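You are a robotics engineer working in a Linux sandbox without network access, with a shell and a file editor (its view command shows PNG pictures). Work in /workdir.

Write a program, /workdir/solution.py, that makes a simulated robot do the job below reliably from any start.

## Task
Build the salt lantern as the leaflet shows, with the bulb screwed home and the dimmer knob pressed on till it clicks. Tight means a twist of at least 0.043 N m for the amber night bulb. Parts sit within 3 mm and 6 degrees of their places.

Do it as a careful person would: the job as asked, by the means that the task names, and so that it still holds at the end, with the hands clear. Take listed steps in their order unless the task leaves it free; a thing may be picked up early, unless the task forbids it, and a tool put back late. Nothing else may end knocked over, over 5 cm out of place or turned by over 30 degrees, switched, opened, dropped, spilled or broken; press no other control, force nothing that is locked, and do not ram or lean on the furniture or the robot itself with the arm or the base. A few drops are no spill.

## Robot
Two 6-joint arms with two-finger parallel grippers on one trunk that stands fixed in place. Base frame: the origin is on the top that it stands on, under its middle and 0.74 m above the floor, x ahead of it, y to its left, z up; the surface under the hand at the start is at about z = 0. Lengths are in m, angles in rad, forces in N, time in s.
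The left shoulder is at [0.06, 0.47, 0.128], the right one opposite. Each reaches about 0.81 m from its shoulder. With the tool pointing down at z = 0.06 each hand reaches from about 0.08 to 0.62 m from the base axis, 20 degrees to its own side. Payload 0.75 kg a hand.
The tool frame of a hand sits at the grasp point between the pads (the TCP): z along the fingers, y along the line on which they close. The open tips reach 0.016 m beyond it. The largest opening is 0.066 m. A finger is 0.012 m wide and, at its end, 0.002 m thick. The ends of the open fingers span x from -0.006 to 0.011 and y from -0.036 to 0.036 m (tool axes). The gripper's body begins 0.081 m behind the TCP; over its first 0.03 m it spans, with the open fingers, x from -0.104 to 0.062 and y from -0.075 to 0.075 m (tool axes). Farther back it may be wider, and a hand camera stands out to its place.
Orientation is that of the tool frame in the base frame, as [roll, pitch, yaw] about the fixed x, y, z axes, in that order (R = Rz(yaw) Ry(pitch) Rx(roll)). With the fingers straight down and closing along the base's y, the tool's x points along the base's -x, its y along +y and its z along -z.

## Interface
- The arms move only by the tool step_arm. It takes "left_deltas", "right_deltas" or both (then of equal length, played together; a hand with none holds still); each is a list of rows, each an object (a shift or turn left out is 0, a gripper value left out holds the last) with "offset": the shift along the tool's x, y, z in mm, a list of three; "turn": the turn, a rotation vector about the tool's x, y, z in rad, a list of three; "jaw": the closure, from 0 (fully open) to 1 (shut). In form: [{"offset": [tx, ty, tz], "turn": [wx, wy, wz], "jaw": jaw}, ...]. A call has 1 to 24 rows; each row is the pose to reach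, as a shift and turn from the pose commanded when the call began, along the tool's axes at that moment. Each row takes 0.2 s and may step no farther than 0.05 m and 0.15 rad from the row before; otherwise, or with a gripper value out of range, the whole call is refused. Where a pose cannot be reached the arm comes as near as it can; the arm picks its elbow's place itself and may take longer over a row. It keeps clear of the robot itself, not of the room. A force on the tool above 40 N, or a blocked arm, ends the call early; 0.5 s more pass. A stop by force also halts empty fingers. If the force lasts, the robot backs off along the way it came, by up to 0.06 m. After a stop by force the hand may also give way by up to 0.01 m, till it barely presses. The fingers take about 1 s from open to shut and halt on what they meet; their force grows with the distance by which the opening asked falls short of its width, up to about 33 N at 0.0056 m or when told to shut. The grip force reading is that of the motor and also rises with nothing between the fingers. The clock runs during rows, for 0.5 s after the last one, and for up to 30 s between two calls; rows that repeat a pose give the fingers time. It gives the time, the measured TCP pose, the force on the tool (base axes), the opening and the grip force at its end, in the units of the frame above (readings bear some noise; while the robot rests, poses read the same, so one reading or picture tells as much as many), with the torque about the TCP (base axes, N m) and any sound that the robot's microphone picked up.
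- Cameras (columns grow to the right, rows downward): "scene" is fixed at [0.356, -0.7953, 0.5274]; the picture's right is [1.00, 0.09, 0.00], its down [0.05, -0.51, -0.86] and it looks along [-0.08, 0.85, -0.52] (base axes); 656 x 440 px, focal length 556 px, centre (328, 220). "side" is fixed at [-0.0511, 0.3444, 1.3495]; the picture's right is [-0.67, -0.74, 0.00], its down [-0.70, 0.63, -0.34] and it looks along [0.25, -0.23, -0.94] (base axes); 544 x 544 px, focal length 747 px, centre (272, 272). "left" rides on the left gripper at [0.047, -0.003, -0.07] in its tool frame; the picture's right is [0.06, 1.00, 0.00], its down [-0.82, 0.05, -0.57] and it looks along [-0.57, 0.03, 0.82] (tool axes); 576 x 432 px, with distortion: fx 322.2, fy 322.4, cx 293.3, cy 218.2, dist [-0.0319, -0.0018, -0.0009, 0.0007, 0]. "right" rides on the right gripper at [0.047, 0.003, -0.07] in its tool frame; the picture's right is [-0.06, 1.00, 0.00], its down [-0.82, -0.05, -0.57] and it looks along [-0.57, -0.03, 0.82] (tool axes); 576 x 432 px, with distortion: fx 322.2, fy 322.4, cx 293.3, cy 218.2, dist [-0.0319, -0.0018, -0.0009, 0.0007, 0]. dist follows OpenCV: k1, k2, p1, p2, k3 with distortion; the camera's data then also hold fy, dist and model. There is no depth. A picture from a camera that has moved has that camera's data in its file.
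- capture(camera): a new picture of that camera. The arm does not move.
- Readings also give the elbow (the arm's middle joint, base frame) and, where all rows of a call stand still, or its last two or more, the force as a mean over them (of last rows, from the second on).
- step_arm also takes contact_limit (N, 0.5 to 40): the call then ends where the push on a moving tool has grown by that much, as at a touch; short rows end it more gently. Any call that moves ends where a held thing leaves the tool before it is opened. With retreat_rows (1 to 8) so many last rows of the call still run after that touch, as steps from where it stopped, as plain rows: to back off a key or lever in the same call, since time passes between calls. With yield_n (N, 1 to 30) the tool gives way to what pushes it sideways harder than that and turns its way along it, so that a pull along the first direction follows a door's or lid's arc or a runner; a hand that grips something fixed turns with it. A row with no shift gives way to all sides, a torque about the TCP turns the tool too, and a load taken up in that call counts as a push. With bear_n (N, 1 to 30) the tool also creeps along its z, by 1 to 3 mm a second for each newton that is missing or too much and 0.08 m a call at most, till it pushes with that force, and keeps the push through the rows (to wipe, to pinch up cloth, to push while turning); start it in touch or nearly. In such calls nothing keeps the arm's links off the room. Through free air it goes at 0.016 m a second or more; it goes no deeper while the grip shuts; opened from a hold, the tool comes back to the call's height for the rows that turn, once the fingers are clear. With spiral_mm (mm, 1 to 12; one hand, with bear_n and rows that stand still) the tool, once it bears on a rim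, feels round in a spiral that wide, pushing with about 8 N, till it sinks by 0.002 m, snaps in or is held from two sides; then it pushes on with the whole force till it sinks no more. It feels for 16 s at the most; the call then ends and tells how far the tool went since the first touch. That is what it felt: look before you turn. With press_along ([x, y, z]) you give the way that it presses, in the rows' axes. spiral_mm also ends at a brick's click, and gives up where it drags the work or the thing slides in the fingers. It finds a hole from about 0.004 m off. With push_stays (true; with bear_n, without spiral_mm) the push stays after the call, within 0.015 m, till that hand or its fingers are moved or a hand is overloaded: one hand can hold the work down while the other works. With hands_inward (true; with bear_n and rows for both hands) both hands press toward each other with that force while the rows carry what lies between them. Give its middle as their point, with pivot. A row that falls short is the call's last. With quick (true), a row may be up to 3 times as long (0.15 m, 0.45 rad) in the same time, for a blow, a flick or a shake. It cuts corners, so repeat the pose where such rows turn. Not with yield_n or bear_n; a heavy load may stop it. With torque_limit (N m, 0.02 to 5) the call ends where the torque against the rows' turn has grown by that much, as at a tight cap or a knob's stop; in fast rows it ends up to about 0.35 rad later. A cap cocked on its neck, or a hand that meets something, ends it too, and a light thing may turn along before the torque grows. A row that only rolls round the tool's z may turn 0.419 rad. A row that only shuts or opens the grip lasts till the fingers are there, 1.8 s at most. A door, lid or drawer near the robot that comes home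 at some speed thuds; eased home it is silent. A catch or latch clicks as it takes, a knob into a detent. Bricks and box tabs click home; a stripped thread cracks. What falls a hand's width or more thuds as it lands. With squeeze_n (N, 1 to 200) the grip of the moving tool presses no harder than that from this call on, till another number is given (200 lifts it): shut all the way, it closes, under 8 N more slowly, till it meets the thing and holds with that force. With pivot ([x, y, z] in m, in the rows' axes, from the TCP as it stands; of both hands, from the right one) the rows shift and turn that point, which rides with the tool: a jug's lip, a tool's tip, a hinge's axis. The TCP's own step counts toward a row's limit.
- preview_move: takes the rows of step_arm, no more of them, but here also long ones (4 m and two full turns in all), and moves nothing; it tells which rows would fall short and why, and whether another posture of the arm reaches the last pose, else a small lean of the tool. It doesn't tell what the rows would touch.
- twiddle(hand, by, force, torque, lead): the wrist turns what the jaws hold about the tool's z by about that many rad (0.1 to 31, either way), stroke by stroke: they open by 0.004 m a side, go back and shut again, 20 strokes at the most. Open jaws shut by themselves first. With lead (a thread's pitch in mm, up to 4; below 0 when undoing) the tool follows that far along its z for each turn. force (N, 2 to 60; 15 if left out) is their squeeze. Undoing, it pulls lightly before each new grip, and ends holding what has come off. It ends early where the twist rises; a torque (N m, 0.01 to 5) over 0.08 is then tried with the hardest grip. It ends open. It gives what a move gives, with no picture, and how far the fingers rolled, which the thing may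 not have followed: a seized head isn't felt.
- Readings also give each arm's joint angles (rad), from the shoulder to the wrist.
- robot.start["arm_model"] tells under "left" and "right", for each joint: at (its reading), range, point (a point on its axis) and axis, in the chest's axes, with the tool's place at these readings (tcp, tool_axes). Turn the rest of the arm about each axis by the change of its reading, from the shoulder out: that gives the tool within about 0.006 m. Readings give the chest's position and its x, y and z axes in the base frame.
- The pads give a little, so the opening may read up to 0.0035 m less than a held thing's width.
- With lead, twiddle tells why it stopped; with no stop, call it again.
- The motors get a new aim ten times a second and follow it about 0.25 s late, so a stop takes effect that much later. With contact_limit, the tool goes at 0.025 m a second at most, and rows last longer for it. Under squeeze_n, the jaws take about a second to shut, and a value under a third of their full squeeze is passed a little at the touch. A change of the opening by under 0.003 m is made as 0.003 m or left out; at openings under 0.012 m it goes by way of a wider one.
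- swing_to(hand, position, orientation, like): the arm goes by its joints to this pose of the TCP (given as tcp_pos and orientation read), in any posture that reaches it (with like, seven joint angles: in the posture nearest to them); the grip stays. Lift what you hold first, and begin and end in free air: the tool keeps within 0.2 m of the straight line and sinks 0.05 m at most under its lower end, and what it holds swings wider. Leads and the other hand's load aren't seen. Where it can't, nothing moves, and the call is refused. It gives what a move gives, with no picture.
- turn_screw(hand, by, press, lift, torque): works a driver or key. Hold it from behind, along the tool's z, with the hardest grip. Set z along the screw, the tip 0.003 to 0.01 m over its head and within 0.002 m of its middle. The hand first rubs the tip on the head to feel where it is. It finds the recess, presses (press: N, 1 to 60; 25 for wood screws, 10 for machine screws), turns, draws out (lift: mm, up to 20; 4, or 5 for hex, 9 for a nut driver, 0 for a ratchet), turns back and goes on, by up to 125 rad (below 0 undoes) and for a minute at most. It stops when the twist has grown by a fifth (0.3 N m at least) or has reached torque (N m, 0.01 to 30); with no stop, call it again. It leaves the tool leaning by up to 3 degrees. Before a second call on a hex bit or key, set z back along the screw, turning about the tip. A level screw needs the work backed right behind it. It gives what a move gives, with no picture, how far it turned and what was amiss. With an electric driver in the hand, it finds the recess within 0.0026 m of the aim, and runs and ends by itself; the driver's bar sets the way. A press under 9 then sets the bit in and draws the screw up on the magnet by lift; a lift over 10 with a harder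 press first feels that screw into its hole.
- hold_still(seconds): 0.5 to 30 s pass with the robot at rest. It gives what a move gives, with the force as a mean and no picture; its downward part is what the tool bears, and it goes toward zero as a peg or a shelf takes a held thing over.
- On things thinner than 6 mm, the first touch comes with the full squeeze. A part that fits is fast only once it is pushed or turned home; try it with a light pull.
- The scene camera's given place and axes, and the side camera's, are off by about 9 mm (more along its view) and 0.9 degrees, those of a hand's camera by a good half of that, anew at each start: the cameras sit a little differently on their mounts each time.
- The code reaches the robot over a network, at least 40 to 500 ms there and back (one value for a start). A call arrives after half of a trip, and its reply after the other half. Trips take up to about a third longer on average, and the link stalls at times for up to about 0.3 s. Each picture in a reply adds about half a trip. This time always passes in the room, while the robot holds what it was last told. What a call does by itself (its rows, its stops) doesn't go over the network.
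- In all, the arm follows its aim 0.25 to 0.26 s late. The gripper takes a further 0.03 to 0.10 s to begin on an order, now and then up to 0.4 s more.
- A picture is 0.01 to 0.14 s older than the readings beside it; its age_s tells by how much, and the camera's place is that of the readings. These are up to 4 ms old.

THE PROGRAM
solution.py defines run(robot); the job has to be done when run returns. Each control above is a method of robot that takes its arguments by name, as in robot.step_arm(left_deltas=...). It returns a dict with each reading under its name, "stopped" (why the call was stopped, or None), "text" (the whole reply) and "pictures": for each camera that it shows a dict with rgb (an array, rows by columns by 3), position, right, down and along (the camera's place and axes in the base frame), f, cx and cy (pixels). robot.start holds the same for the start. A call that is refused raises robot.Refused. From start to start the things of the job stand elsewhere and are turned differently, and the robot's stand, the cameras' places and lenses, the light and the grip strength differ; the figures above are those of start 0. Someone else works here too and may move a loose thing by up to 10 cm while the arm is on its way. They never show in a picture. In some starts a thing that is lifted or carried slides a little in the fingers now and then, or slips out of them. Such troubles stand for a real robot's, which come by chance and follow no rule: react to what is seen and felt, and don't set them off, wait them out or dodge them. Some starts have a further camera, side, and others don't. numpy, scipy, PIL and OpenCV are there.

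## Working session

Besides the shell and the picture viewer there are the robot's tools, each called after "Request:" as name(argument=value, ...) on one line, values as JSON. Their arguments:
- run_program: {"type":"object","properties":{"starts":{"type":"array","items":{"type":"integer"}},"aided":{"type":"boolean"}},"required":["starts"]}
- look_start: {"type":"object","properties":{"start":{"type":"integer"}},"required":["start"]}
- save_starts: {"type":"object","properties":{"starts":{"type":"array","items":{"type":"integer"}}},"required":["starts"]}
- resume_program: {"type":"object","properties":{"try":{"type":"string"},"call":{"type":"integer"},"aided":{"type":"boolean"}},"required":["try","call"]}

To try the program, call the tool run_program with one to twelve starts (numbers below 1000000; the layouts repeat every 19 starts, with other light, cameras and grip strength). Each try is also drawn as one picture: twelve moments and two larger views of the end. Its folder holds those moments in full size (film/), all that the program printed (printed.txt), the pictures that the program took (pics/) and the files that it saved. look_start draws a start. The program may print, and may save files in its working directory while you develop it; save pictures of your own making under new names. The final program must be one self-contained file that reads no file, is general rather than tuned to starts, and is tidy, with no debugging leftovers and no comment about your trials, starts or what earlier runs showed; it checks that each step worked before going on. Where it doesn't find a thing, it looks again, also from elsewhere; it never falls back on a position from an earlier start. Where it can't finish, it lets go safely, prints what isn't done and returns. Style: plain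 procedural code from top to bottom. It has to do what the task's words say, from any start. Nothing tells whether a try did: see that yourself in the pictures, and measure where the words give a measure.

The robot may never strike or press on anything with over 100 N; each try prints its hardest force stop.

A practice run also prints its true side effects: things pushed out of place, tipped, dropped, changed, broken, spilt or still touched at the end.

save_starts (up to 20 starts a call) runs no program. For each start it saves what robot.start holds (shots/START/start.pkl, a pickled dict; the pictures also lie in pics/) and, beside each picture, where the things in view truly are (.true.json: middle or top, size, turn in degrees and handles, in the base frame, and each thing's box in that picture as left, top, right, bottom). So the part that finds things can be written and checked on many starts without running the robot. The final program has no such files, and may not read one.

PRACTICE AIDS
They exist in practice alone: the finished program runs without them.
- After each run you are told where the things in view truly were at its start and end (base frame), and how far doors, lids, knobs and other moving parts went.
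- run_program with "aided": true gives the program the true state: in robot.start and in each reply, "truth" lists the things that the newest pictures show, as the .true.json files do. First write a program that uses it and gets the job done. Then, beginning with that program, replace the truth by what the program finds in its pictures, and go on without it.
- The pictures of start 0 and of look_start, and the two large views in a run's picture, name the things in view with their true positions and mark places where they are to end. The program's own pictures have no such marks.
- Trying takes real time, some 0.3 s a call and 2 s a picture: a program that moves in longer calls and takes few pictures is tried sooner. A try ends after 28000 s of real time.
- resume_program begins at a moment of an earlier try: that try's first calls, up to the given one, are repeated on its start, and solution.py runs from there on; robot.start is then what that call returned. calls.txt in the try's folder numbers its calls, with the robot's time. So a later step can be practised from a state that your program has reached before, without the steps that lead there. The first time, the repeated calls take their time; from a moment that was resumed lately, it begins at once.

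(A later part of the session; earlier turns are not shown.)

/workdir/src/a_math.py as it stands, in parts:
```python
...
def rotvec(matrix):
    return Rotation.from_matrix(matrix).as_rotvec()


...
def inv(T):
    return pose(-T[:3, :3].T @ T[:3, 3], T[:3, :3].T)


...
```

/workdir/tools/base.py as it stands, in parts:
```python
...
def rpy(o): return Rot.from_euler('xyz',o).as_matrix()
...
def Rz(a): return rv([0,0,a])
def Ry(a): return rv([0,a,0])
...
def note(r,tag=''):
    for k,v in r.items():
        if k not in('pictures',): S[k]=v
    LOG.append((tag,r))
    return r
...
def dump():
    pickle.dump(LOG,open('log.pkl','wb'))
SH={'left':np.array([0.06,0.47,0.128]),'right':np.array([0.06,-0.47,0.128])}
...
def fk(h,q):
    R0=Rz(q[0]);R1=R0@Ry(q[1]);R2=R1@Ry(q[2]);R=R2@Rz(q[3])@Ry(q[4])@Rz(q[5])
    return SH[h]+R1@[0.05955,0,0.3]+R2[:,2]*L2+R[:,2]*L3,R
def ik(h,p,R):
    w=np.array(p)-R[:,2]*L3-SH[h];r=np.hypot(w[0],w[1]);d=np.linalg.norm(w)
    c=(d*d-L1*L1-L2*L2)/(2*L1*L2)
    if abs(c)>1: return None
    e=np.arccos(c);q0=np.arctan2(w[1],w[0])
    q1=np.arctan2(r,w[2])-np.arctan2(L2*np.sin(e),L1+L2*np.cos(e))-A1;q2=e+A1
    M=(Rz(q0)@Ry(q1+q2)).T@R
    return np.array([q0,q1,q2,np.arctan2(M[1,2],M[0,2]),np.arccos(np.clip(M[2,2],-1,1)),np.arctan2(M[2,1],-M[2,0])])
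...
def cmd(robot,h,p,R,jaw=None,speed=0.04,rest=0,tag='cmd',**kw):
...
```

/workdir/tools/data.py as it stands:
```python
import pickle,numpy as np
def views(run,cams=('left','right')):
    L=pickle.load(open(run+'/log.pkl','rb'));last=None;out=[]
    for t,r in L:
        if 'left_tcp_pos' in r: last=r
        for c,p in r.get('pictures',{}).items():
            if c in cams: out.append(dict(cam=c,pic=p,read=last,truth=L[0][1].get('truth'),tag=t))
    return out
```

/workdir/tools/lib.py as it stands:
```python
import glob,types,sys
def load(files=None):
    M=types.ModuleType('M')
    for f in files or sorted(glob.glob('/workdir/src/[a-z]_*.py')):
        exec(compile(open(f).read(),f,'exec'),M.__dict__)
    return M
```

View /workdir/v/a.png

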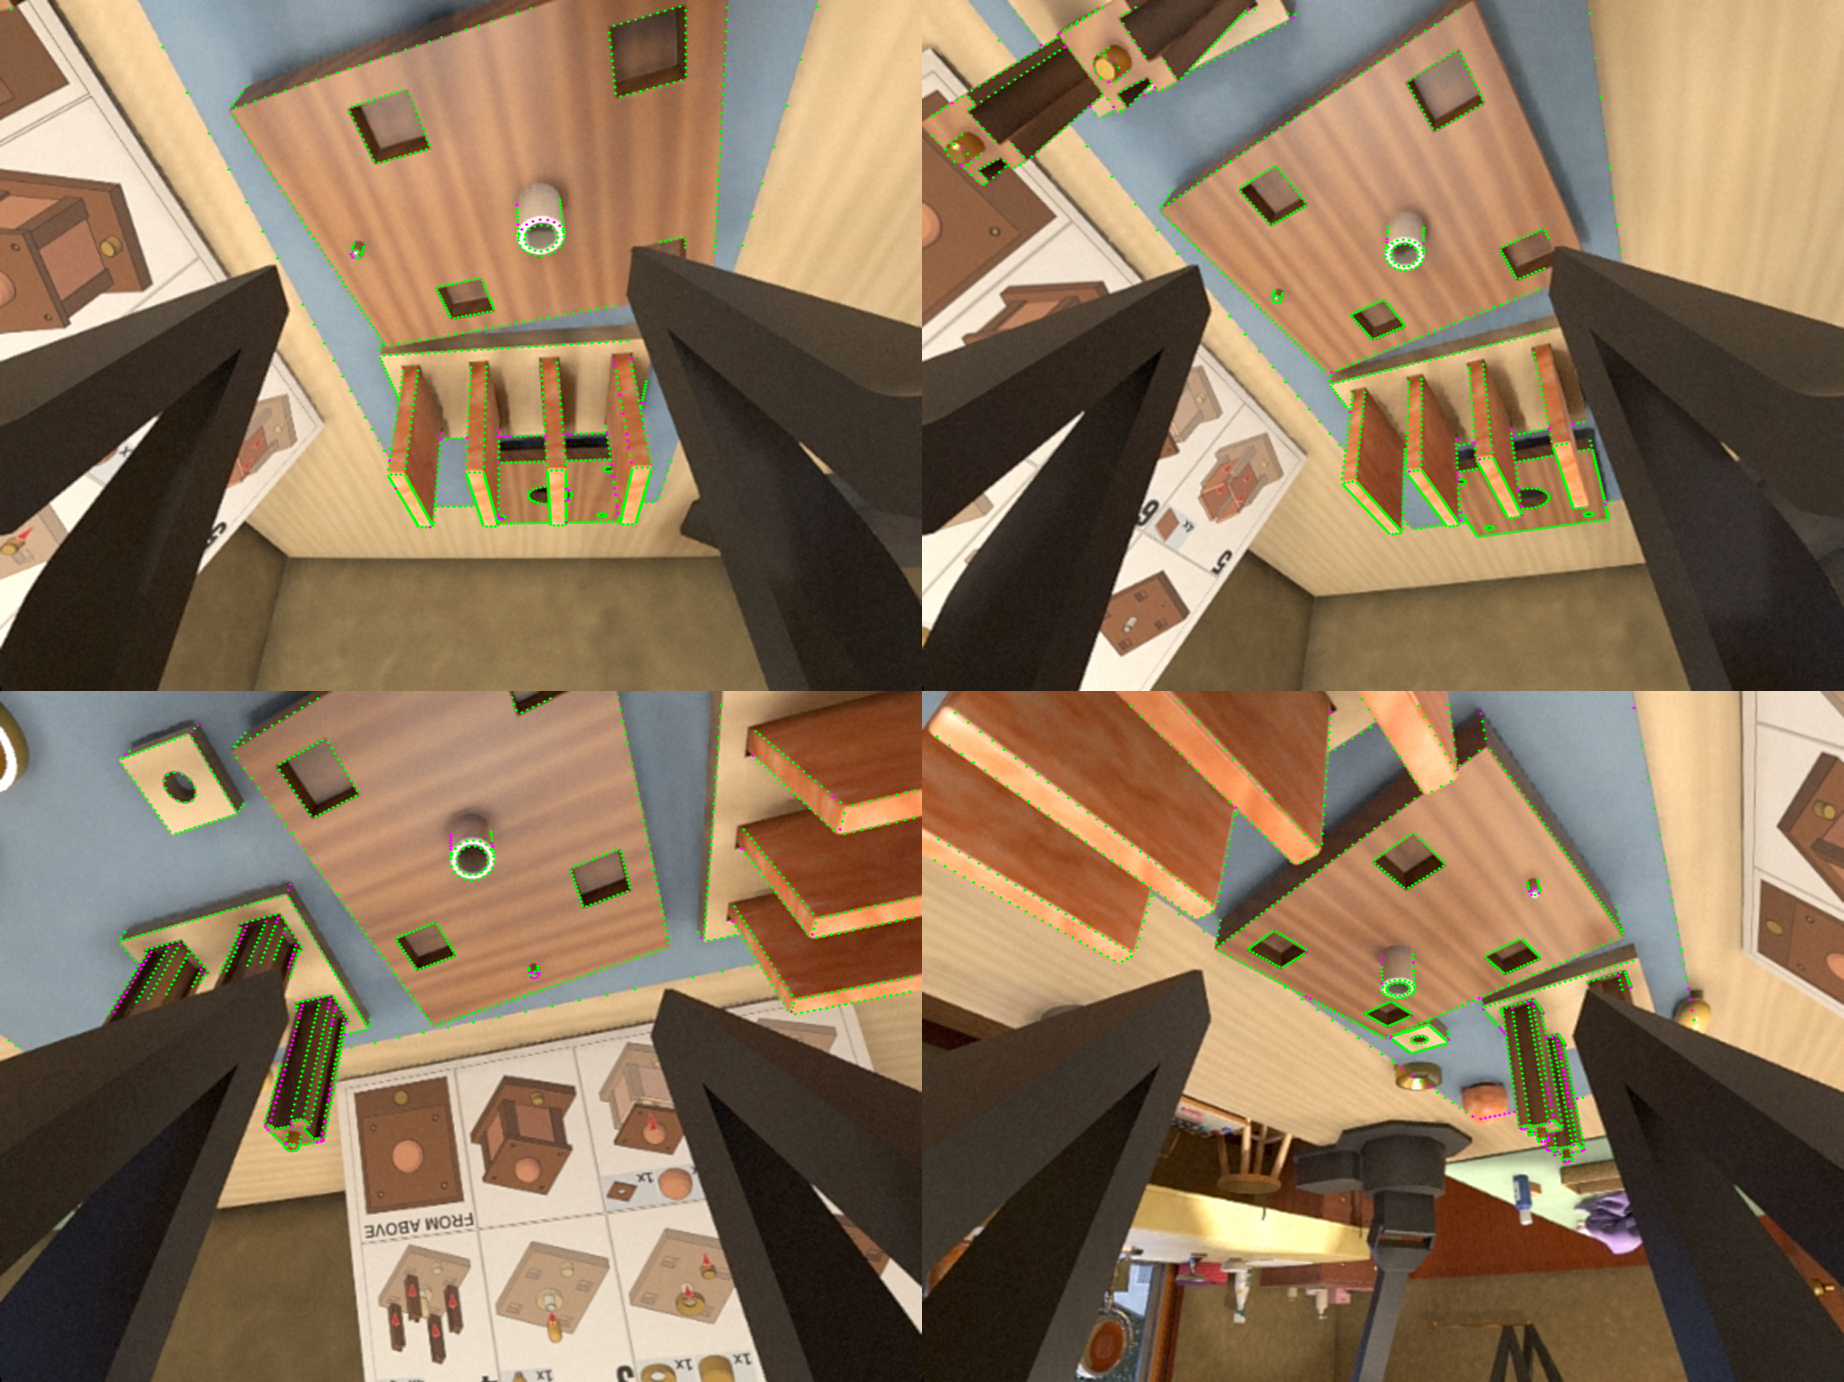

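```bash
cd /workdir; cat > tools/cal.py <<'E'
import sys;sys.path.insert(0,'tools')
from geo import *
import base
from base import rpy,ik,fk
np.set_printoptions(precision=1,suppress=True,linewidth=170,formatter={'float':lambda x:f'{x:6.1f}'})
D=pickle.load(open('v/cams.pkl','rb'))
d=D[int(sys.argv[1])]
for h in('right','left'):
    prev=None;print(h)
    for cam,r,given,T,S,sup in d['obs']:
        if cam!=h:continue
        tool=T@inv(d['mt'][h]);q=ik(h,r[h+'_tcp_pos'],rpy(r[h+'_orientation']));qt=ik(h,tool[:3,3],tool[:3,:3])
        if qt is None: continue
        print('q',q*57.3,'err mrad',(qt-q)*1e3,'dp',(tool[:3,3]-r[h+'_tcp_pos'])*1e3,'dir',''.join('+' if x>.002 else '-' if x<-.002 else '0' for x in q-prev) if prev is not None else '')
        prev=q
E
python3 tools/cal.py 1
```

```text
right
q [  51.7   15.6   69.4    0.1   95.7   51.5] err mrad [  26.0  -12.5   18.8  -35.9  -33.6   15.8] dp [  -1.9    4.4   -0.1] dir 
q [  77.5   -3.8  104.1  -22.2   63.5   55.3] err mrad [  35.5   -2.8    4.5  -46.2  -22.0   24.9] dp [  -5.9    7.4    3.8] dir +-+--+
q [  49.2   12.6   81.7    8.8   73.5  -37.1] err mrad [  20.2   -9.2   13.1  -35.0  -29.9    4.4] dp [  -0.8    3.0    0.2] dir -+-++-
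q [  77.2   27.3   53.8  -16.7   99.2   89.0] err mrad [  24.7    0.3   -4.8  -31.4  -21.0   13.6] dp [  -4.5    7.2    3.2] dir ++--++
q [  49.6   13.2   71.6    5.2   86.6  -33.2] err mrad [  22.0  -13.3   19.3  -37.7  -33.8    8.5] dp [  -0.8    2.9    0.2] dir --++--
q [  49.8   12.0   75.5    5.2   84.6  -33.3] err mrad [  20.8  -12.8   18.4  -35.4  -32.8    7.0] dp [  -0.8    2.7    0.2] dir +-+0-0
q [  64.7   -7.7  106.5   -3.4   55.6    7.1] err mrad [  29.6   -7.7    8.0  -43.2  -27.4   18.4] dp [  -3.5    4.8    3.0] dir +-+--+
q [  61.6   24.3   60.1   -3.3   90.1   26.9] err mrad [  22.5  -12.1   18.8  -32.9  -33.9   11.9] dp [  -2.8    4.7    1.2] dir -+-0++
q [  72.3    0.5  100.2  -17.6   62.3   46.2] err mrad [  32.9   -3.3    6.2  -46.2  -24.8   23.8] dp [  -5.0    7.2    3.1] dir +-+--+
q [  40.8   29.3   53.7   21.6   95.4  -85.0] err mrad [  19.4  -19.2   33.6  -38.9  -43.5   -1.4] dp [  -1.1    2.7   -2.9] dir -+-++-
q [  41.1   29.8   55.0   21.6   94.7  -84.9] err mrad [  19.4  -17.8   31.1  -38.5  -41.6   -1.6] dp [  -1.1    2.6   -3.0] dir +++0-0
q [  82.1    1.2  104.0  -32.1   59.6   69.7] err mrad [  32.6    1.2   -0.9  -42.4  -18.1   22.4] dp [  -7.6    8.8    4.3] dir +-+--+
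q [  62.3   26.4   52.0   -2.4   98.8   40.7] err mrad [  24.5   -9.3   14.4  -34.2  -30.3   13.7] dp [  -3.2    5.3    0.9] dir -+-++-
q [  56.8    6.0   82.7    1.9   81.8  -13.8] err mrad [  24.2  -10.5   13.9  -37.1  -30.5   11.1] dp [  -1.3    3.4    0.8] dir --++--
q [  57.5  -18.5  119.7    0.5   46.9   -1.5] err mrad [  35.7   -9.5    9.4  -53.9  -26.6   29.9] dp [  -3.6    4.2    2.7] dir +-+--+
q [  56.8  -22.1  124.4    0.9   45.6   -2.4] err mrad [  37.2  -10.1    9.2  -55.2  -27.8   31.5] dp [  -3.2    4.3    2.8] dir --++--
q [  58.4   35.2   35.7    2.4  111.3   43.5] err mrad [  22.9  -22.3   39.7  -32.7  -45.8   13.1] dp [  -3.3    4.9   -0.4] dir ++-+++
q [  51.1    1.2   91.5    6.8   69.3  -21.5] err mrad [  24.0  -11.1   13.6  -39.2  -30.3    9.5] dp [  -1.3    2.9    1.0] dir --++--
q [  76.1   24.5   62.5  -18.1   88.1   74.9] err mrad [  24.8    2.2   -7.4  -33.2  -17.8   13.7] dp [  -4.5    7.7    3.8] dir ++--++
q [  48.0   22.3   58.3   11.7   92.8  -61.5] err mrad [  21.2  -14.6   22.7  -39.0  -36.1    4.9] dp [  -0.9    3.1   -0.7] dir ---++-
q [  43.9   20.6   61.7   12.3   92.7  -65.6] err mrad [  20.6  -15.7   23.5  -40.0  -36.1    4.1] dp [  -0.5    2.3   -0.8] dir --++0-
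q [  52.1   -2.8   89.4    0.0   93.5   52.2] err mrad [  31.0  -12.4   14.1  -36.8  -30.5   20.0] dp [  -1.4    3.7    0.2] dir +-+-++
q [  52.2   -2.9   89.6   -0.1   93.5   52.1] err mrad [  31.1  -13.4   15.3  -37.1  -31.4   20.8] dp [  -1.4    3.6    0.2] dir 0-+-00
left
q [ -52.3   18.2   65.7    0.0   97.0  -52.0] err mrad [ -40.8    4.6   -3.7   73.9  -27.2   23.4] dp [   1.1   -7.6   -0.4] dir 
q [ -68.8    3.4   91.3    8.4   69.1  -26.5] err mrad [ -42.4   10.7  -11.5   78.0  -21.7   26.1] dp [  -1.1  -10.2    3.4] dir --++-+
q [ -68.9   27.6   49.2    7.1   98.0  -52.3] err mrad [ -39.5   18.7  -25.7   76.2  -17.9   26.8] dp [  -1.4  -10.7    1.3] dir 0+--+-
q [ -41.8    7.9   82.9  -13.9   76.0   46.2] err mrad [ -44.4    0.5    4.2   87.5  -33.8   22.1] dp [   0.9   -4.9   -3.4] dir +-+--+
q [ -50.2   31.6   53.3  -11.7   92.1   76.3] err mrad [ -38.9    6.5   -2.1   83.0  -30.9   29.3] dp [   0.6   -7.0   -5.0] dir -+-+++
q [ -51.4   33.5   49.3  -11.6   93.9   75.0] err mrad [ -38.8    7.8   -3.7   82.9  -30.3   29.3] dp [   0.4   -7.4   -5.2] dir -+-0+-
q [ -33.9  -20.6  116.6  -29.8   60.5   55.5] err mrad [ -55.4   -6.4    5.9   97.8  -42.9    9.1] dp [  -0.2   -1.7   -4.6] dir +-+---
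q [ -56.3   26.7   50.1   -0.4  102.2   16.9] err mrad [ -40.6    4.3    0.9   80.6  -30.4   23.9] dp [   0.2   -7.7   -1.7] dir -+-++-
q [ -68.0   27.5   56.9    9.1   86.6  -44.6] err mrad [ -39.7   11.4  -10.4   78.3  -28.4   25.9] dp [  -1.9  -10.8    1.5] dir -+++--
q [ -56.1   20.7   72.0   -2.9   81.1   25.3] err mrad [ -40.0    7.1   -3.3   80.0  -28.4   25.7] dp [   0.5   -7.5   -1.9] dir +-+--+
q [ -56.6   18.0   72.6   -3.0   82.3   24.8] err mrad [ -41.1    6.5   -2.3   81.8  -29.7   26.0] dp [   0.6   -7.5   -1.7] dir --+0+-
q [ -50.5  -27.6  123.9  -14.6   50.4   25.7] err mrad [ -59.9    1.5   -0.6  104.4  -34.7   -1.3] dp [  -0.1   -4.9    0.4] dir +-+--+
q [ -58.2   14.2   76.5   -2.4   78.4   12.6] err mrad [ -41.0    5.0   -0.5   80.9  -31.6   24.5] dp [   0.3   -7.6   -0.9] dir -+-++-
q [ -27.2   21.9   67.7  -32.3   92.5   93.5] err mrad [ -43.4   -8.4   12.4   92.2  -39.4   28.1] dp [  -1.3   -4.0   -9.0] dir ++--++
q [ -58.5   -9.1  109.2   -3.7   50.1    7.3] err mrad [ -48.1    4.9   -0.1   91.3  -32.2   15.3] dp [  -2.1   -7.9    1.0] dir --++--
q [ -60.4  -11.0  110.1   -2.3   50.4    4.6] err mrad [ -48.4    6.0   -1.0   91.7  -32.5   13.7] dp [  -1.9   -8.2    1.4] dir --+++-
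q [ -59.8   24.0   63.2   -2.5   86.3   23.0] err mrad [ -38.8    9.4   -6.1   78.9  -28.5   27.9] dp [   0.3   -8.3   -2.1] dir ++--++
q [ -23.2  -24.3  121.9  -36.6   65.0   70.0] err mrad [ -57.5   -8.6    5.0   97.7  -42.3    6.8] dp [  -1.0    0.1   -6.9] dir +-+--+
q [ -28.5   12.5   78.3  -28.4   83.7   80.0] err mrad [ -45.3   -6.6   10.1   92.2  -38.7   24.1] dp [  -0.6   -3.4   -7.4] dir -+-+++
q [ -55.7    6.1   93.4   -5.9   60.4   16.6] err mrad [ -43.5    3.6    3.8   85.9  -36.6   21.3] dp [  -1.2   -7.3   -1.3] dir --++--
q [ -57.1    8.3   88.1   -5.1   62.9   14.8] err mrad [ -42.6    5.1    1.9   84.3  -35.3   23.6] dp [  -1.2   -7.9   -1.2] dir -+-++-
q [ -52.2   -2.8   89.5   -0.1   93.6  -52.0] err mrad [ -44.9    2.0   -0.9   74.8  -28.6   21.1] dp [   3.3   -5.5    0.2] dir +-+++-
q [ -52.1   -3.0   89.6   -0.1   93.6  -51.9] err mrad [ -45.6    3.3   -2.1   76.2  -28.1   20.2] dp [   3.5   -5.7    0.1] dir 0-0000
```

```bash
cd /workdir; cat > tools/cal2.py <<'E'
import sys;sys.path.insert(0,'tools')
from geo import *
import base
from base import rpy,ik,fk,Rz,Ry,SH
np.set_printoptions(precision=2,suppress=True,linewidth=190,formatter={'float':lambda x:f'{x:6.2f}'})
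D=pickle.load(open('v/cams.pkl','rb'))
def links(h,q):
    R0=Rz(q[0]);R1=R0@Ry(q[1]);R2=R1@Ry(q[2]);R3=R2@Rz(q[3]);R4=R3@Ry(q[4]);R5=R4@Rz(q[5])
    s=SH[h];e=s+R1@[0.05955,0,0.3];w=e+R2[:,2]*.3;t=w+R5[:,2]*.1998
    ax=[R0[:,2],R1[:,1],R2[:,1],R3[:,2],R4[:,1],R5[:,2]];pt=[s,s,e,w,w,w]
    J=np.array([np.r_[np.cross(a,t-p),a] for a,p in zip(ax,pt)]).T
    masses=[(.8,s+(e-s)*.7,1),(.9,e+(w-e)*.55,2),(.85,w+(t-w)*.4,5)]
    tau=np.array([sum(np.cross(c-pt[j],[0,0,-9.8*m])@ax[j] for m,c,k in masses if k>=j) for j in range(6)])
    return J,tau,t,R5,(R0,R1,R2,R3,R4),(s,s,e,w,w)
def feats(h,q,dirs,which):
    J,tau,t,R,Rs,ps=links(h,q);F=[];sd=[]
    def rigid(R_,p): return np.array([np.r_[a,0,0,0] for a in R_.T]+[np.r_[np.cross(a,t-p),a] for a in R_.T]).T
    F.append(J);sd+=[.05]*6
    if 'f' in which: F.append((J*tau)[:,1:5]);sd+=[.02]*4
    if 'b' in which: F.append(rigid(np.eye(3),SH[h]));sd+=[.004]*3+[.01]*3
    if 't' in which: F.append(rigid(R,t));sd+=[.002]*3+[.01]*3
    if 'g' in which: F.append(J*(q-[0,0,1.2,0,1.4,0]));sd+=[.01]*6
    if 'd' in which: F.append(J*dirs);sd+=[.005]*6
    if 'l' in which:
        for R_,p in zip(Rs,ps): F.append(rigid(R_,p));sd+=[.002]*3+[.01]*3
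    return np.hstack(F),np.array(sd)
for which in('','f','b','t','bt','fb','ft','fbt','fbtg','fbtd','fbtl'):
  out=[]
  for d in D:
    for h in('right','left'):
        A=[];b=[];prev=None
        for cam,r,given,T,S,sup in d['obs']:
            if cam!=h:continue
            tool=T@inv(d['mt'][h]);R=rpy(r[h+'_orientation']);q=ik(h,r[h+'_tcp_pos'],R)
            F,sd=feats(h,q,np.sign(q-prev) if prev is not None else q*0,which);prev=q
            A.append(F);b.append(np.r_[tool[:3,3]-r[h+'_tcp_pos'],rotvec(tool[:3,:3]@R.T)])
        W=np.array([1/.0003]*3+[1/.002]*3);A=np.array(A)*W[:,None];b=np.array(b)*W
        def sol(k):
            a=A[k].reshape(-1,len(sd));return np.linalg.solve(a.T@a+np.diag(1/sd**2),a.T@b[k].ravel())
        n=len(A);e=np.array([(b[i]-A[i]@sol(np.arange(n)!=i))/W for i in range(n)])
        out.append(np.sqrt((e**2).mean(0))*[1e3,1e3,1e3,57,57,57])
        if which=='fbt': print('   ',h,sol(np.arange(n)>=0)*1e3)
  print(which,np.mean(out,0))
E
python3 tools/cal2.py
```

```text
 [  0.93   1.01   0.77   0.18   0.20   0.11]
f [  0.74   0.88   0.62   0.18   0.21   0.12]
b [  0.59   0.57   0.43   0.13   0.12   0.11]
t [  0.70   0.59   0.73   0.13   0.15   0.08]
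bt [  0.32   0.34   0.38   0.09   0.10   0.07]
fb [  0.48   0.52   0.36   0.10   0.12   0.09]
ft [  0.65   0.49   0.57   0.16   0.13   0.08]
    right [ -5.83  -8.97   9.73  20.25 -14.01  -0.79  -0.02  -1.91   2.16  -1.02  -2.54  -0.74  -2.40   2.03   4.76  -0.23   1.18   0.01  -1.07  -1.59  -0.24  -0.03]
    left [ -3.86 -10.86 -30.65  18.83   2.99 -27.92  -0.04   7.21  -8.33  -6.32   0.01  -0.08   1.23   9.33  11.29  -0.15   0.76   0.04   0.01   1.67   2.17  -1.12]
    right [  8.24  -2.16   8.92 -39.20 -22.22  -4.51  -0.21  -3.74  -0.74  -3.83  -7.90   2.82  -3.64  -1.32   4.74   0.33   1.02  -0.25  -2.32  -1.91   0.85  -0.18]
    left [-24.27  -5.51 -56.80  77.91 -27.99  40.54   0.44  12.11  -1.79 -15.60  -6.19  -3.61  -0.62  10.43   4.17  -0.97   0.70  -0.15  -0.84   3.04   3.07   1.62]
    right [ -4.16 -18.34  24.85  19.94 -10.05  76.33   0.08  -5.97   3.24   5.27  -1.23  -1.39  -1.74  -0.41  12.88  -0.17   0.89   0.42   0.18  -0.53   2.16   3.05]
    left [  2.15  -2.65 -47.67  -3.94   4.81  34.58   0.46  12.05   5.06  -6.65   0.48   0.21   1.95   4.03  -3.49   0.09   0.76  -0.20   0.87   1.66   2.83   1.38]
fbt [  0.33   0.33   0.35   0.09   0.10   0.07]
fbtg [  0.34   0.30   0.33   0.09   0.10   0.06]
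fbtd [  0.34   0.32   0.37   0.09   0.10   0.07]
fbtl [  0.30   0.25   0.33   0.08   0.10   0.06]
```

```bash
cd /workdir
cat tools/base.py > solution.py; cat >> solution.py <<'E'
def run(robot):
    note(robot.start,'start')
    h='right'
    cmd(robot,'left',[0.25,0.38,0.27],tool(0,0))
    p=np.array([0.30,0.0,0.17]);R=tool(1.2,0.4)
    cmd(robot,h,p,R,rest=2)
    q0=ik(h,p,R)
    seq=list(range(0,40,2))+list(range(40,-40,-2))+list(range(-40,2,2))
    for s in seq:
        q=q0+s*1e-3*np.array([.4,1,-1,.6,.6,.6])
        cmd(robot,h,*fk(h,q),tag='ramp')
    dump()
E
```

```text
(no output)
```

Request:
run_program(starts=[4])

```text
start 4: the program ran to its end; ended at 80 s after 83 calls; force stops 0; side effects: none; picture: runs/005_start4/film.png
truly, at the start (base frame, m): lantern plinth middle [0.261, 0.007, 0.034], turned -174.0 degrees; brass reflector middle [0.082, -0.208, 0.006], turned 4.0 degrees; grooved post middle [0.321, -0.15, 0.069], turned -90.0 degrees; grooved post middle [0.321, -0.22, 0.069], turned -90.0 degrees; grooved post middle [0.391, -0.15, 0.069], turned -90.0 degrees; grooved post middle [0.391, -0.22, 0.069], turned -90.0 degrees; salt tile middle [0.231, 0.175, 0.056], turned -90.0 degrees; salt tile middle [0.281, 0.175, 0.056], turned -90.0 degrees; salt tile middle [0.331, 0.175, 0.056], turned -90.0 degrees; salt tile middle [0.381, 0.175, 0.056], turned -90.0 degrees; lantern roof middle [0.286, 0.335, 0.026], turned -90.0 degrees; salt dome middle [0.184, -0.365, 0.027], turned 120.0 degrees; amber night bulb middle [0.119, -0.193, 0.013], turned 11.0 degrees; brass dimmer knob middle [0.413, -0.284, 0.014], turned -40.0 degrees; project board middle [0.306, 0.0, 0.011], turned -90.0 degrees; lantern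 leaflet middle [0.567, 0.03, 0.133], turned -89.0 degrees
truly, at the end (base frame, m): lantern plinth middle [0.261, 0.007, 0.034], turned -174.0 degrees; brass reflector middle [0.082, -0.208, 0.006], turned 4.0 degrees; grooved post middle [0.321, -0.15, 0.069], turned -90.0 degrees; grooved post middle [0.321, -0.22, 0.069], turned -90.0 degrees; grooved post middle [0.391, -0.15, 0.069], turned -90.0 degrees; grooved post middle [0.391, -0.22, 0.069], turned -90.0 degrees; salt tile middle [0.231, 0.175, 0.056], turned -90.0 degrees; salt tile middle [0.281, 0.175, 0.056], turned -90.0 degrees; salt tile middle [0.331, 0.175, 0.056], turned -90.0 degrees; salt tile middle [0.381, 0.175, 0.056], turned -90.0 degrees; lantern roof middle [0.286, 0.335, 0.026], turned -90.0 degrees; salt dome middle [0.184, -0.365, 0.027], turned 120.0 degrees; amber night bulb middle [0.119, -0.193, 0.013], turned 11.0 degrees; brass dimmer knob middle [0.413, -0.284, 0.014], turned -40.0 degrees; project board middle [0.306, 0.0, 0.011], turned -90.0 degrees; lantern leaflet middle [0.567, 0.03, 0.133], turned -89.0 degrees
```

```bash
cd /workdir; python3 - <<'E'
import pickle,numpy as np,sys,glob
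sys.path.insert(0,'tools')
from base import *
np.set_printoptions(linewidth=170,formatter={'float':lambda x:f'{x:6.1f}'})
L=pickle.load(open(sorted(glob.glob('runs/*start4/log.pkl'))[-1],'rb'))
q0=None
for t,r in L:
    if t!='ramp':continue
    h,p,R=r['cmd'];qc=ik(h,p,R);q=ik(h,r[h+'_tcp_pos'],rpy(r[h+'_orientation']))
    if q0 is None:q0=qc
    print(round((qc-q0)[1]*1e3),(q-q0)*1e3,'e',(q-qc)*1e3,r[h+'_force'])
E
```

```text
0 [   0.4   -3.9    4.7  -12.4    6.9    8.7] e [   0.4   -3.9    4.7  -12.4    6.9    8.7] [-1.9, -2.1, -0.5]
2 [   0.6   -3.4    3.4  -12.5    7.6    9.0] e [  -0.2   -5.4    5.4  -13.7    6.4    7.8] [-1.4, -2.4, 0.2]
4 [   1.7   -1.6    2.6  -15.0    4.3   11.2] e [   0.1   -5.6    6.6  -17.4    1.9    8.8] [-0.8, -2.8, -0.4]
6 [   1.4    2.0    0.8   -5.9    6.6    3.6] e [  -1.0   -4.0    6.8   -9.5    3.0   -0.0] [-1.7, -3.5, -1.3]
8 [   1.5    3.2   -0.1   -6.0    6.2    3.7] e [  -1.7   -4.8    7.9  -10.8    1.4   -1.1] [-2.6, -3.4, -0.8]
10 [   3.0    3.9   -2.0   -5.9    8.5    3.2] e [  -1.0   -6.1    8.0  -11.9    2.5   -2.8] [-2.0, -3.3, -0.4]
12 [   5.2    9.9   -7.2   -4.5   10.9    6.4] e [   0.4   -2.1    4.8  -11.7    3.7   -0.8] [-2.3, -4.0, -0.6]
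14 [   5.2   10.1   -8.9   -3.2   12.5    7.7] e [  -0.4   -3.9    5.1  -11.6    4.1   -0.7] [-1.9, -3.5, -1.3]
16 [   5.8   10.4   -9.6   -3.5   13.0    8.4] e [  -0.6   -5.6    6.4  -13.1    3.4   -1.2] [-0.8, -2.8, -1.7]
18 [   5.3   12.4  -12.4   -0.8   16.1    5.7] e [  -1.9   -5.6    5.6  -11.6    5.3   -5.1] [-1.6, -3.5, -0.3]
20 [   7.5   18.1  -18.8    0.5   20.9   10.8] e [  -0.5   -1.9    1.2  -11.5    8.9   -1.2] [-1.8, -4.1, -1.1]
22 [   7.9   18.5  -19.8    0.3   21.5   11.3] e [  -0.9   -3.5    2.2  -12.9    8.3   -1.9] [-1.1, -3.6, -0.7]
24 [   7.9   17.6  -18.2    1.7   18.9   10.7] e [  -1.7   -6.4    5.8  -12.7    4.5   -3.7] [-1.5, -3.2, 0.4]
26 [   9.1   24.6  -25.1    2.0   23.9   13.5] e [  -1.3   -1.4    0.9  -13.6    8.3   -2.1] [-1.9, -4.4, -1.6]
28 [   8.8   24.3  -24.8    3.8   22.1   14.2] e [  -2.4   -3.7    3.2  -13.0    5.3   -2.6] [-1.1, -3.3, 0.0]
30 [   8.7   24.5  -24.9    4.7   22.0   11.9] e [  -3.3   -5.5    5.1  -13.3    4.0   -6.1] [-1.4, -2.5, -1.1]
32 [  11.2   25.0  -26.4    8.3   21.3   15.2] e [  -1.6   -7.0    5.6  -10.9    2.1   -4.0] [-1.0, -1.5, -1.0]
34 [  11.3   28.9  -27.4   10.4   22.6   16.0] e [  -2.3   -5.1    6.6  -10.0    2.2   -4.4] [-1.9, -2.8, -0.8]
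36 [  11.3   28.0  -25.7   10.7   19.9   15.8] e [  -3.1   -8.0   10.3  -10.9   -1.7   -5.8] [-2.7, -4.1, -1.1]
38 [  11.6   30.0  -28.1   10.3   22.1   16.3] e [  -3.6   -8.0    9.9  -12.5   -0.7   -6.5] [-1.8, -2.8, -0.4]
40 [  13.7   35.6  -33.6   12.6   26.2   19.2] e [  -2.3   -4.4    6.4  -11.4    2.2   -4.8] [-1.2, -3.2, -0.6]
38 [  13.9   35.9  -34.7   13.6   27.2   18.9] e [  -1.3   -2.1    3.3   -9.2    4.4   -3.9] [-0.8, -1.3, -1.9]
36 [  14.0   35.5  -33.7   13.6   26.6   18.9] e [  -0.4   -0.5    2.3   -8.0    5.0   -2.7] [-1.2, -2.2, -0.9]
34 [  14.4   35.5  -34.1   13.0   26.9   20.6] e [   0.8    1.5   -0.1   -7.4    6.5    0.2] [-1.1, -1.5, -0.4]
32 [  13.8   35.5  -33.8   14.5   22.6   20.1] e [   1.0    3.5   -1.8   -4.7    3.4    0.9] [0.7, 2.3, 1.1]
30 [  13.5   35.7  -33.6   15.4   22.5   17.5] e [   1.5    5.7   -3.6   -2.6    4.5   -0.5] [0.5, 1.7, 0.7]
28 [  14.1   36.1  -33.9    5.0   23.4   17.5] e [   2.9    8.1   -5.9  -11.8    6.6    0.7] [0.8, 0.7, 1.2]
26 [  14.2   35.6  -33.1    4.9   23.1   17.6] e [   3.8    9.6   -7.1  -10.7    7.5    2.0] [-0.2, 0.4, -0.7]
24 [  12.9   35.4  -32.9    5.4   23.1   16.2] e [   3.3   11.4   -8.9   -9.0    8.7    1.8] [0.5, 2.7, 0.4]
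22 [  11.1   35.0  -31.3    6.7   22.1   12.9] e [   2.3   13.0   -9.3   -6.5    8.9   -0.3] [1.3, 3.3, 1.5]
20 [   8.2   34.8  -27.7    7.5   21.8    9.6] e [   0.2   14.8   -7.7   -4.5    9.8   -2.4] [1.7, 3.8, -0.6]
18 [   8.0   35.1  -28.1    2.8   21.5    9.9] e [   0.8   17.1  -10.1   -8.0   10.7   -0.9] [2.4, 3.4, 0.5]
16 [   7.9   34.7  -27.6    2.8   21.3    9.8] e [   1.5   18.7  -11.6   -6.8   11.7    0.2] [1.6, 3.1, 0.4]
14 [   7.7   33.0  -16.3    1.2    9.6    9.9] e [   2.1   19.0   -2.3   -7.2    1.2    1.5] [2.0, 4.3, -0.3]
12 [   7.0   33.1  -16.3    0.9   11.5    7.6] e [   2.2   21.1   -4.3   -6.3    4.3    0.4] [2.7, 5.0, 0.4]
10 [   6.8   32.5  -15.3    1.0   11.1    7.3] e [   2.8   22.5   -5.3   -5.0    5.1    1.3] [1.9, 5.1, 0.1]
8 [   5.7   31.0  -14.2    1.3   10.5    4.3] e [   2.5   23.0   -6.2   -3.5    5.7   -0.5] [2.8, 4.3, 0.9]
6 [   5.7   30.2  -13.5    1.3   10.7    4.3] e [   3.3   24.2   -7.5   -2.3    7.1    0.7] [2.5, 4.0, 0.8]
4 [   4.5   26.3   -9.7   -7.5    7.8    2.9] e [   2.9   22.3   -5.7   -9.9    5.4    0.5] [2.5, 5.0, 0.0]
2 [   4.4   22.0   -5.3   -7.4    7.6    2.8] e [   3.6   20.0   -3.3   -8.6    6.4    1.6] [2.3, 4.7, 1.0]
0 [   4.3   21.7   -5.0   -7.4    7.7    2.7] e [   4.3   21.7   -5.0   -7.4    7.7    2.7] [1.9, 2.9, -0.2]
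-2 [   2.0   21.2   -4.7   -9.5    7.5    3.4] e [   2.8   23.2   -6.7   -8.3    8.7    4.6] [1.3, 3.9, 1.7]
-4 [   1.3   20.8   -4.3   -8.4    7.8    0.3] e [   2.9   24.8   -8.3   -6.0   10.2    2.7] [1.4, 4.6, 0.3]
-6 [   0.5   18.2   -4.6   -7.8    8.7   -0.6] e [   2.9   24.2  -10.6   -4.2   12.3    3.0] [2.4, 4.4, 1.3]
-8 [   1.2   13.3    2.1  -18.9    0.4    1.0] e [   4.4   21.3   -5.9  -14.1    5.2    5.8] [2.0, 4.1, 0.7]
-10 [   1.1   12.9    2.1  -18.9    0.8    0.9] e [   5.1   22.9   -7.9  -12.9    6.8    6.9] [2.6, 4.6, 0.0]
-12 [  -0.0   12.6    2.2  -18.4    1.0   -0.4] e [   4.8   24.6   -9.8  -11.2    8.2    6.8] [2.2, 3.6, 0.5]
-14 [  -0.8   10.0    3.7  -18.0    0.2   -3.1] e [   4.8   24.0  -10.3   -9.6    8.6    5.3] [2.1, 4.5, -0.6]
-16 [  -1.2    9.5    4.4  -17.9   -0.1   -3.6] e [   5.2   25.5  -11.6   -8.3    9.5    6.0] [2.2, 5.3, 0.5]
-18 [  -5.3    5.1   10.6  -17.2   -3.9   -9.6] e [   1.9   23.1   -7.4   -6.4    6.9    1.2] [1.8, 4.7, 1.1]
-20 [  -5.4    4.8   10.8  -17.1   -3.8   -9.7] e [   2.6   24.8   -9.2   -5.1    8.2    2.3] [1.7, 3.9, 1.2]
-22 [  -6.2    1.9   12.7  -26.2   -5.0  -12.2] e [   2.6   23.9   -9.3  -13.0    8.2    1.0] [2.5, 4.6, 0.8]
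-24 [  -5.0   -1.0   17.0  -29.0   -6.9   -9.7] e [   4.6   23.0   -7.0  -14.6    7.5    4.7] [2.6, 5.2, 0.5]
-26 [  -5.1   -1.3   17.5  -28.9   -7.0   -9.8] e [   5.3   24.7   -8.5  -13.3    8.6    5.8] [1.8, 4.1, -1.3]
-28 [  -6.7   -3.4   19.1  -28.3   -8.5  -10.7] e [   4.5   24.6   -8.9  -11.5    8.3    6.1] [2.2, 3.7, -1.1]
-30 [  -7.9   -4.1   18.9  -27.8   -7.6  -12.0] e [   4.1   25.9  -11.1   -9.8   10.4    6.0] [1.6, 4.0, 0.3]
-32 [  -8.6   -7.9   21.7  -28.3   -8.7  -12.2] e [   4.2   24.1  -10.3   -9.1   10.5    7.0] [3.2, 3.6, -0.1]
-34 [ -10.1   -8.4   22.2  -26.8   -8.6  -16.3] e [   3.5   25.6  -11.8   -6.4   11.8    4.1] [2.0, 3.8, 1.0]
-36 [ -10.4   -9.8   21.3  -28.5   -6.6  -16.6] e [   4.0   26.2  -14.7   -6.9   15.0    5.0] [1.9, 4.0, 0.7]
-38 [ -11.2  -13.9   25.0  -37.4  -11.7  -18.2] e [   4.0   24.1  -13.0  -14.6   11.1    4.6] [3.4, 4.4, 0.9]
-40 [ -11.1  -15.7   26.8  -37.5  -11.7  -18.0] e [   4.9   24.3  -13.2  -13.5   12.3    6.0] [2.5, 4.7, 0.2]
-38 [ -11.2  -15.9   26.7  -37.2  -12.3  -18.2] e [   4.0   22.1  -11.3  -14.4   10.5    4.6] [3.7, 2.7, 0.9]
-36 [ -11.4  -17.1   28.0  -33.5  -11.9  -18.5] e [   3.0   18.9   -8.0  -11.9    9.7    3.1] [0.9, 1.9, -0.8]
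-34 [ -12.3  -17.0   27.4  -30.8  -11.1  -20.6] e [   1.3   17.0   -6.6  -10.4    9.3   -0.2] [1.1, 2.3, -0.1]
-32 [ -11.5  -17.7   28.4  -33.1  -13.7  -18.7] e [   1.3   14.3   -3.6  -13.9    5.5    0.5] [1.4, 3.3, 0.5]
-30 [ -12.5  -17.8   28.5  -30.3  -13.3  -21.0] e [  -0.5   12.2   -1.5  -12.3    4.7   -3.0] [2.4, 3.6, 0.4]
-28 [ -12.2  -17.8   28.5  -30.7  -14.3  -19.5] e [  -1.0   10.2    0.5  -13.9    2.5   -2.7] [1.6, 3.0, 1.0]
-26 [ -11.3  -18.3   28.9  -24.3  -10.1  -18.5] e [  -0.9    7.7    2.9   -8.7    5.5   -2.9] [-0.2, -0.1, -1.7]
-24 [ -11.2  -18.1   27.9  -24.3   -9.4  -18.3] e [  -1.6    5.9    3.9   -9.9    5.0   -3.9] [-1.3, -2.1, -1.1]
-22 [  -9.8  -17.8   26.8  -25.0   -8.6  -16.7] e [  -1.0    4.2    4.8  -11.8    4.6   -3.5] [-0.7, -2.0, -1.1]
-20 [  -9.4  -19.2   29.1  -22.5  -11.1  -17.5] e [  -1.4    0.8    9.1  -10.5    0.9   -5.5] [-1.4, -1.0, -0.1]
-18 [  -8.4  -19.0   28.3  -25.1  -10.7   -6.1] e [  -1.2   -1.0   10.3  -14.3    0.1    4.7] [-2.1, -2.8, -0.6]
-16 [  -4.8  -18.1   26.7  -26.8  -10.0   -1.8] e [   1.6   -2.1   10.7  -17.2   -0.4    7.8] [-1.2, -2.2, 0.2]
-14 [  -4.7  -18.8   25.8  -18.8   -9.3   -0.2] e [   0.9   -4.8   11.8  -10.4   -0.9    8.2] [-1.5, -3.2, -0.1]
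-12 [  -4.7  -18.5   24.6  -18.7   -9.4   -0.2] e [   0.1   -6.5   12.6  -11.5   -2.2    7.0] [-1.3, -4.2, -1.1]
-10 [  -4.6  -18.3   23.6  -18.8   -8.6   -0.0] e [  -0.6   -8.3   13.6  -12.8   -2.6    6.0] [-1.1, -2.9, -0.1]
-8 [  -4.4  -13.8   18.9  -18.9   -8.4    0.2] e [  -1.2   -5.8   10.9  -14.1   -3.6    5.0] [-1.3, -4.2, -0.7]
-6 [  -4.4  -10.6   16.3  -16.4   -5.7   -0.2] e [  -2.0   -4.6   10.3  -12.8   -2.1    3.4] [-1.3, -2.8, -1.3]
-4 [  -3.6   -8.8   12.5  -14.4   -3.5   -0.5] e [  -2.0   -4.8    8.5  -12.0   -1.1    1.9] [-2.1, -3.0, -0.5]
-2 [  -1.9   -8.5   11.7  -16.1   -3.1    3.9] e [  -1.1   -6.5    9.7  -14.9   -1.9    5.1] [-1.3, -3.6, -1.6]
0 [   0.5   -7.3   10.3  -17.2   -2.9    6.7] e [   0.5   -7.3   10.3  -17.2   -2.9    6.7] [-1.1, -2.1, 0.0]
```

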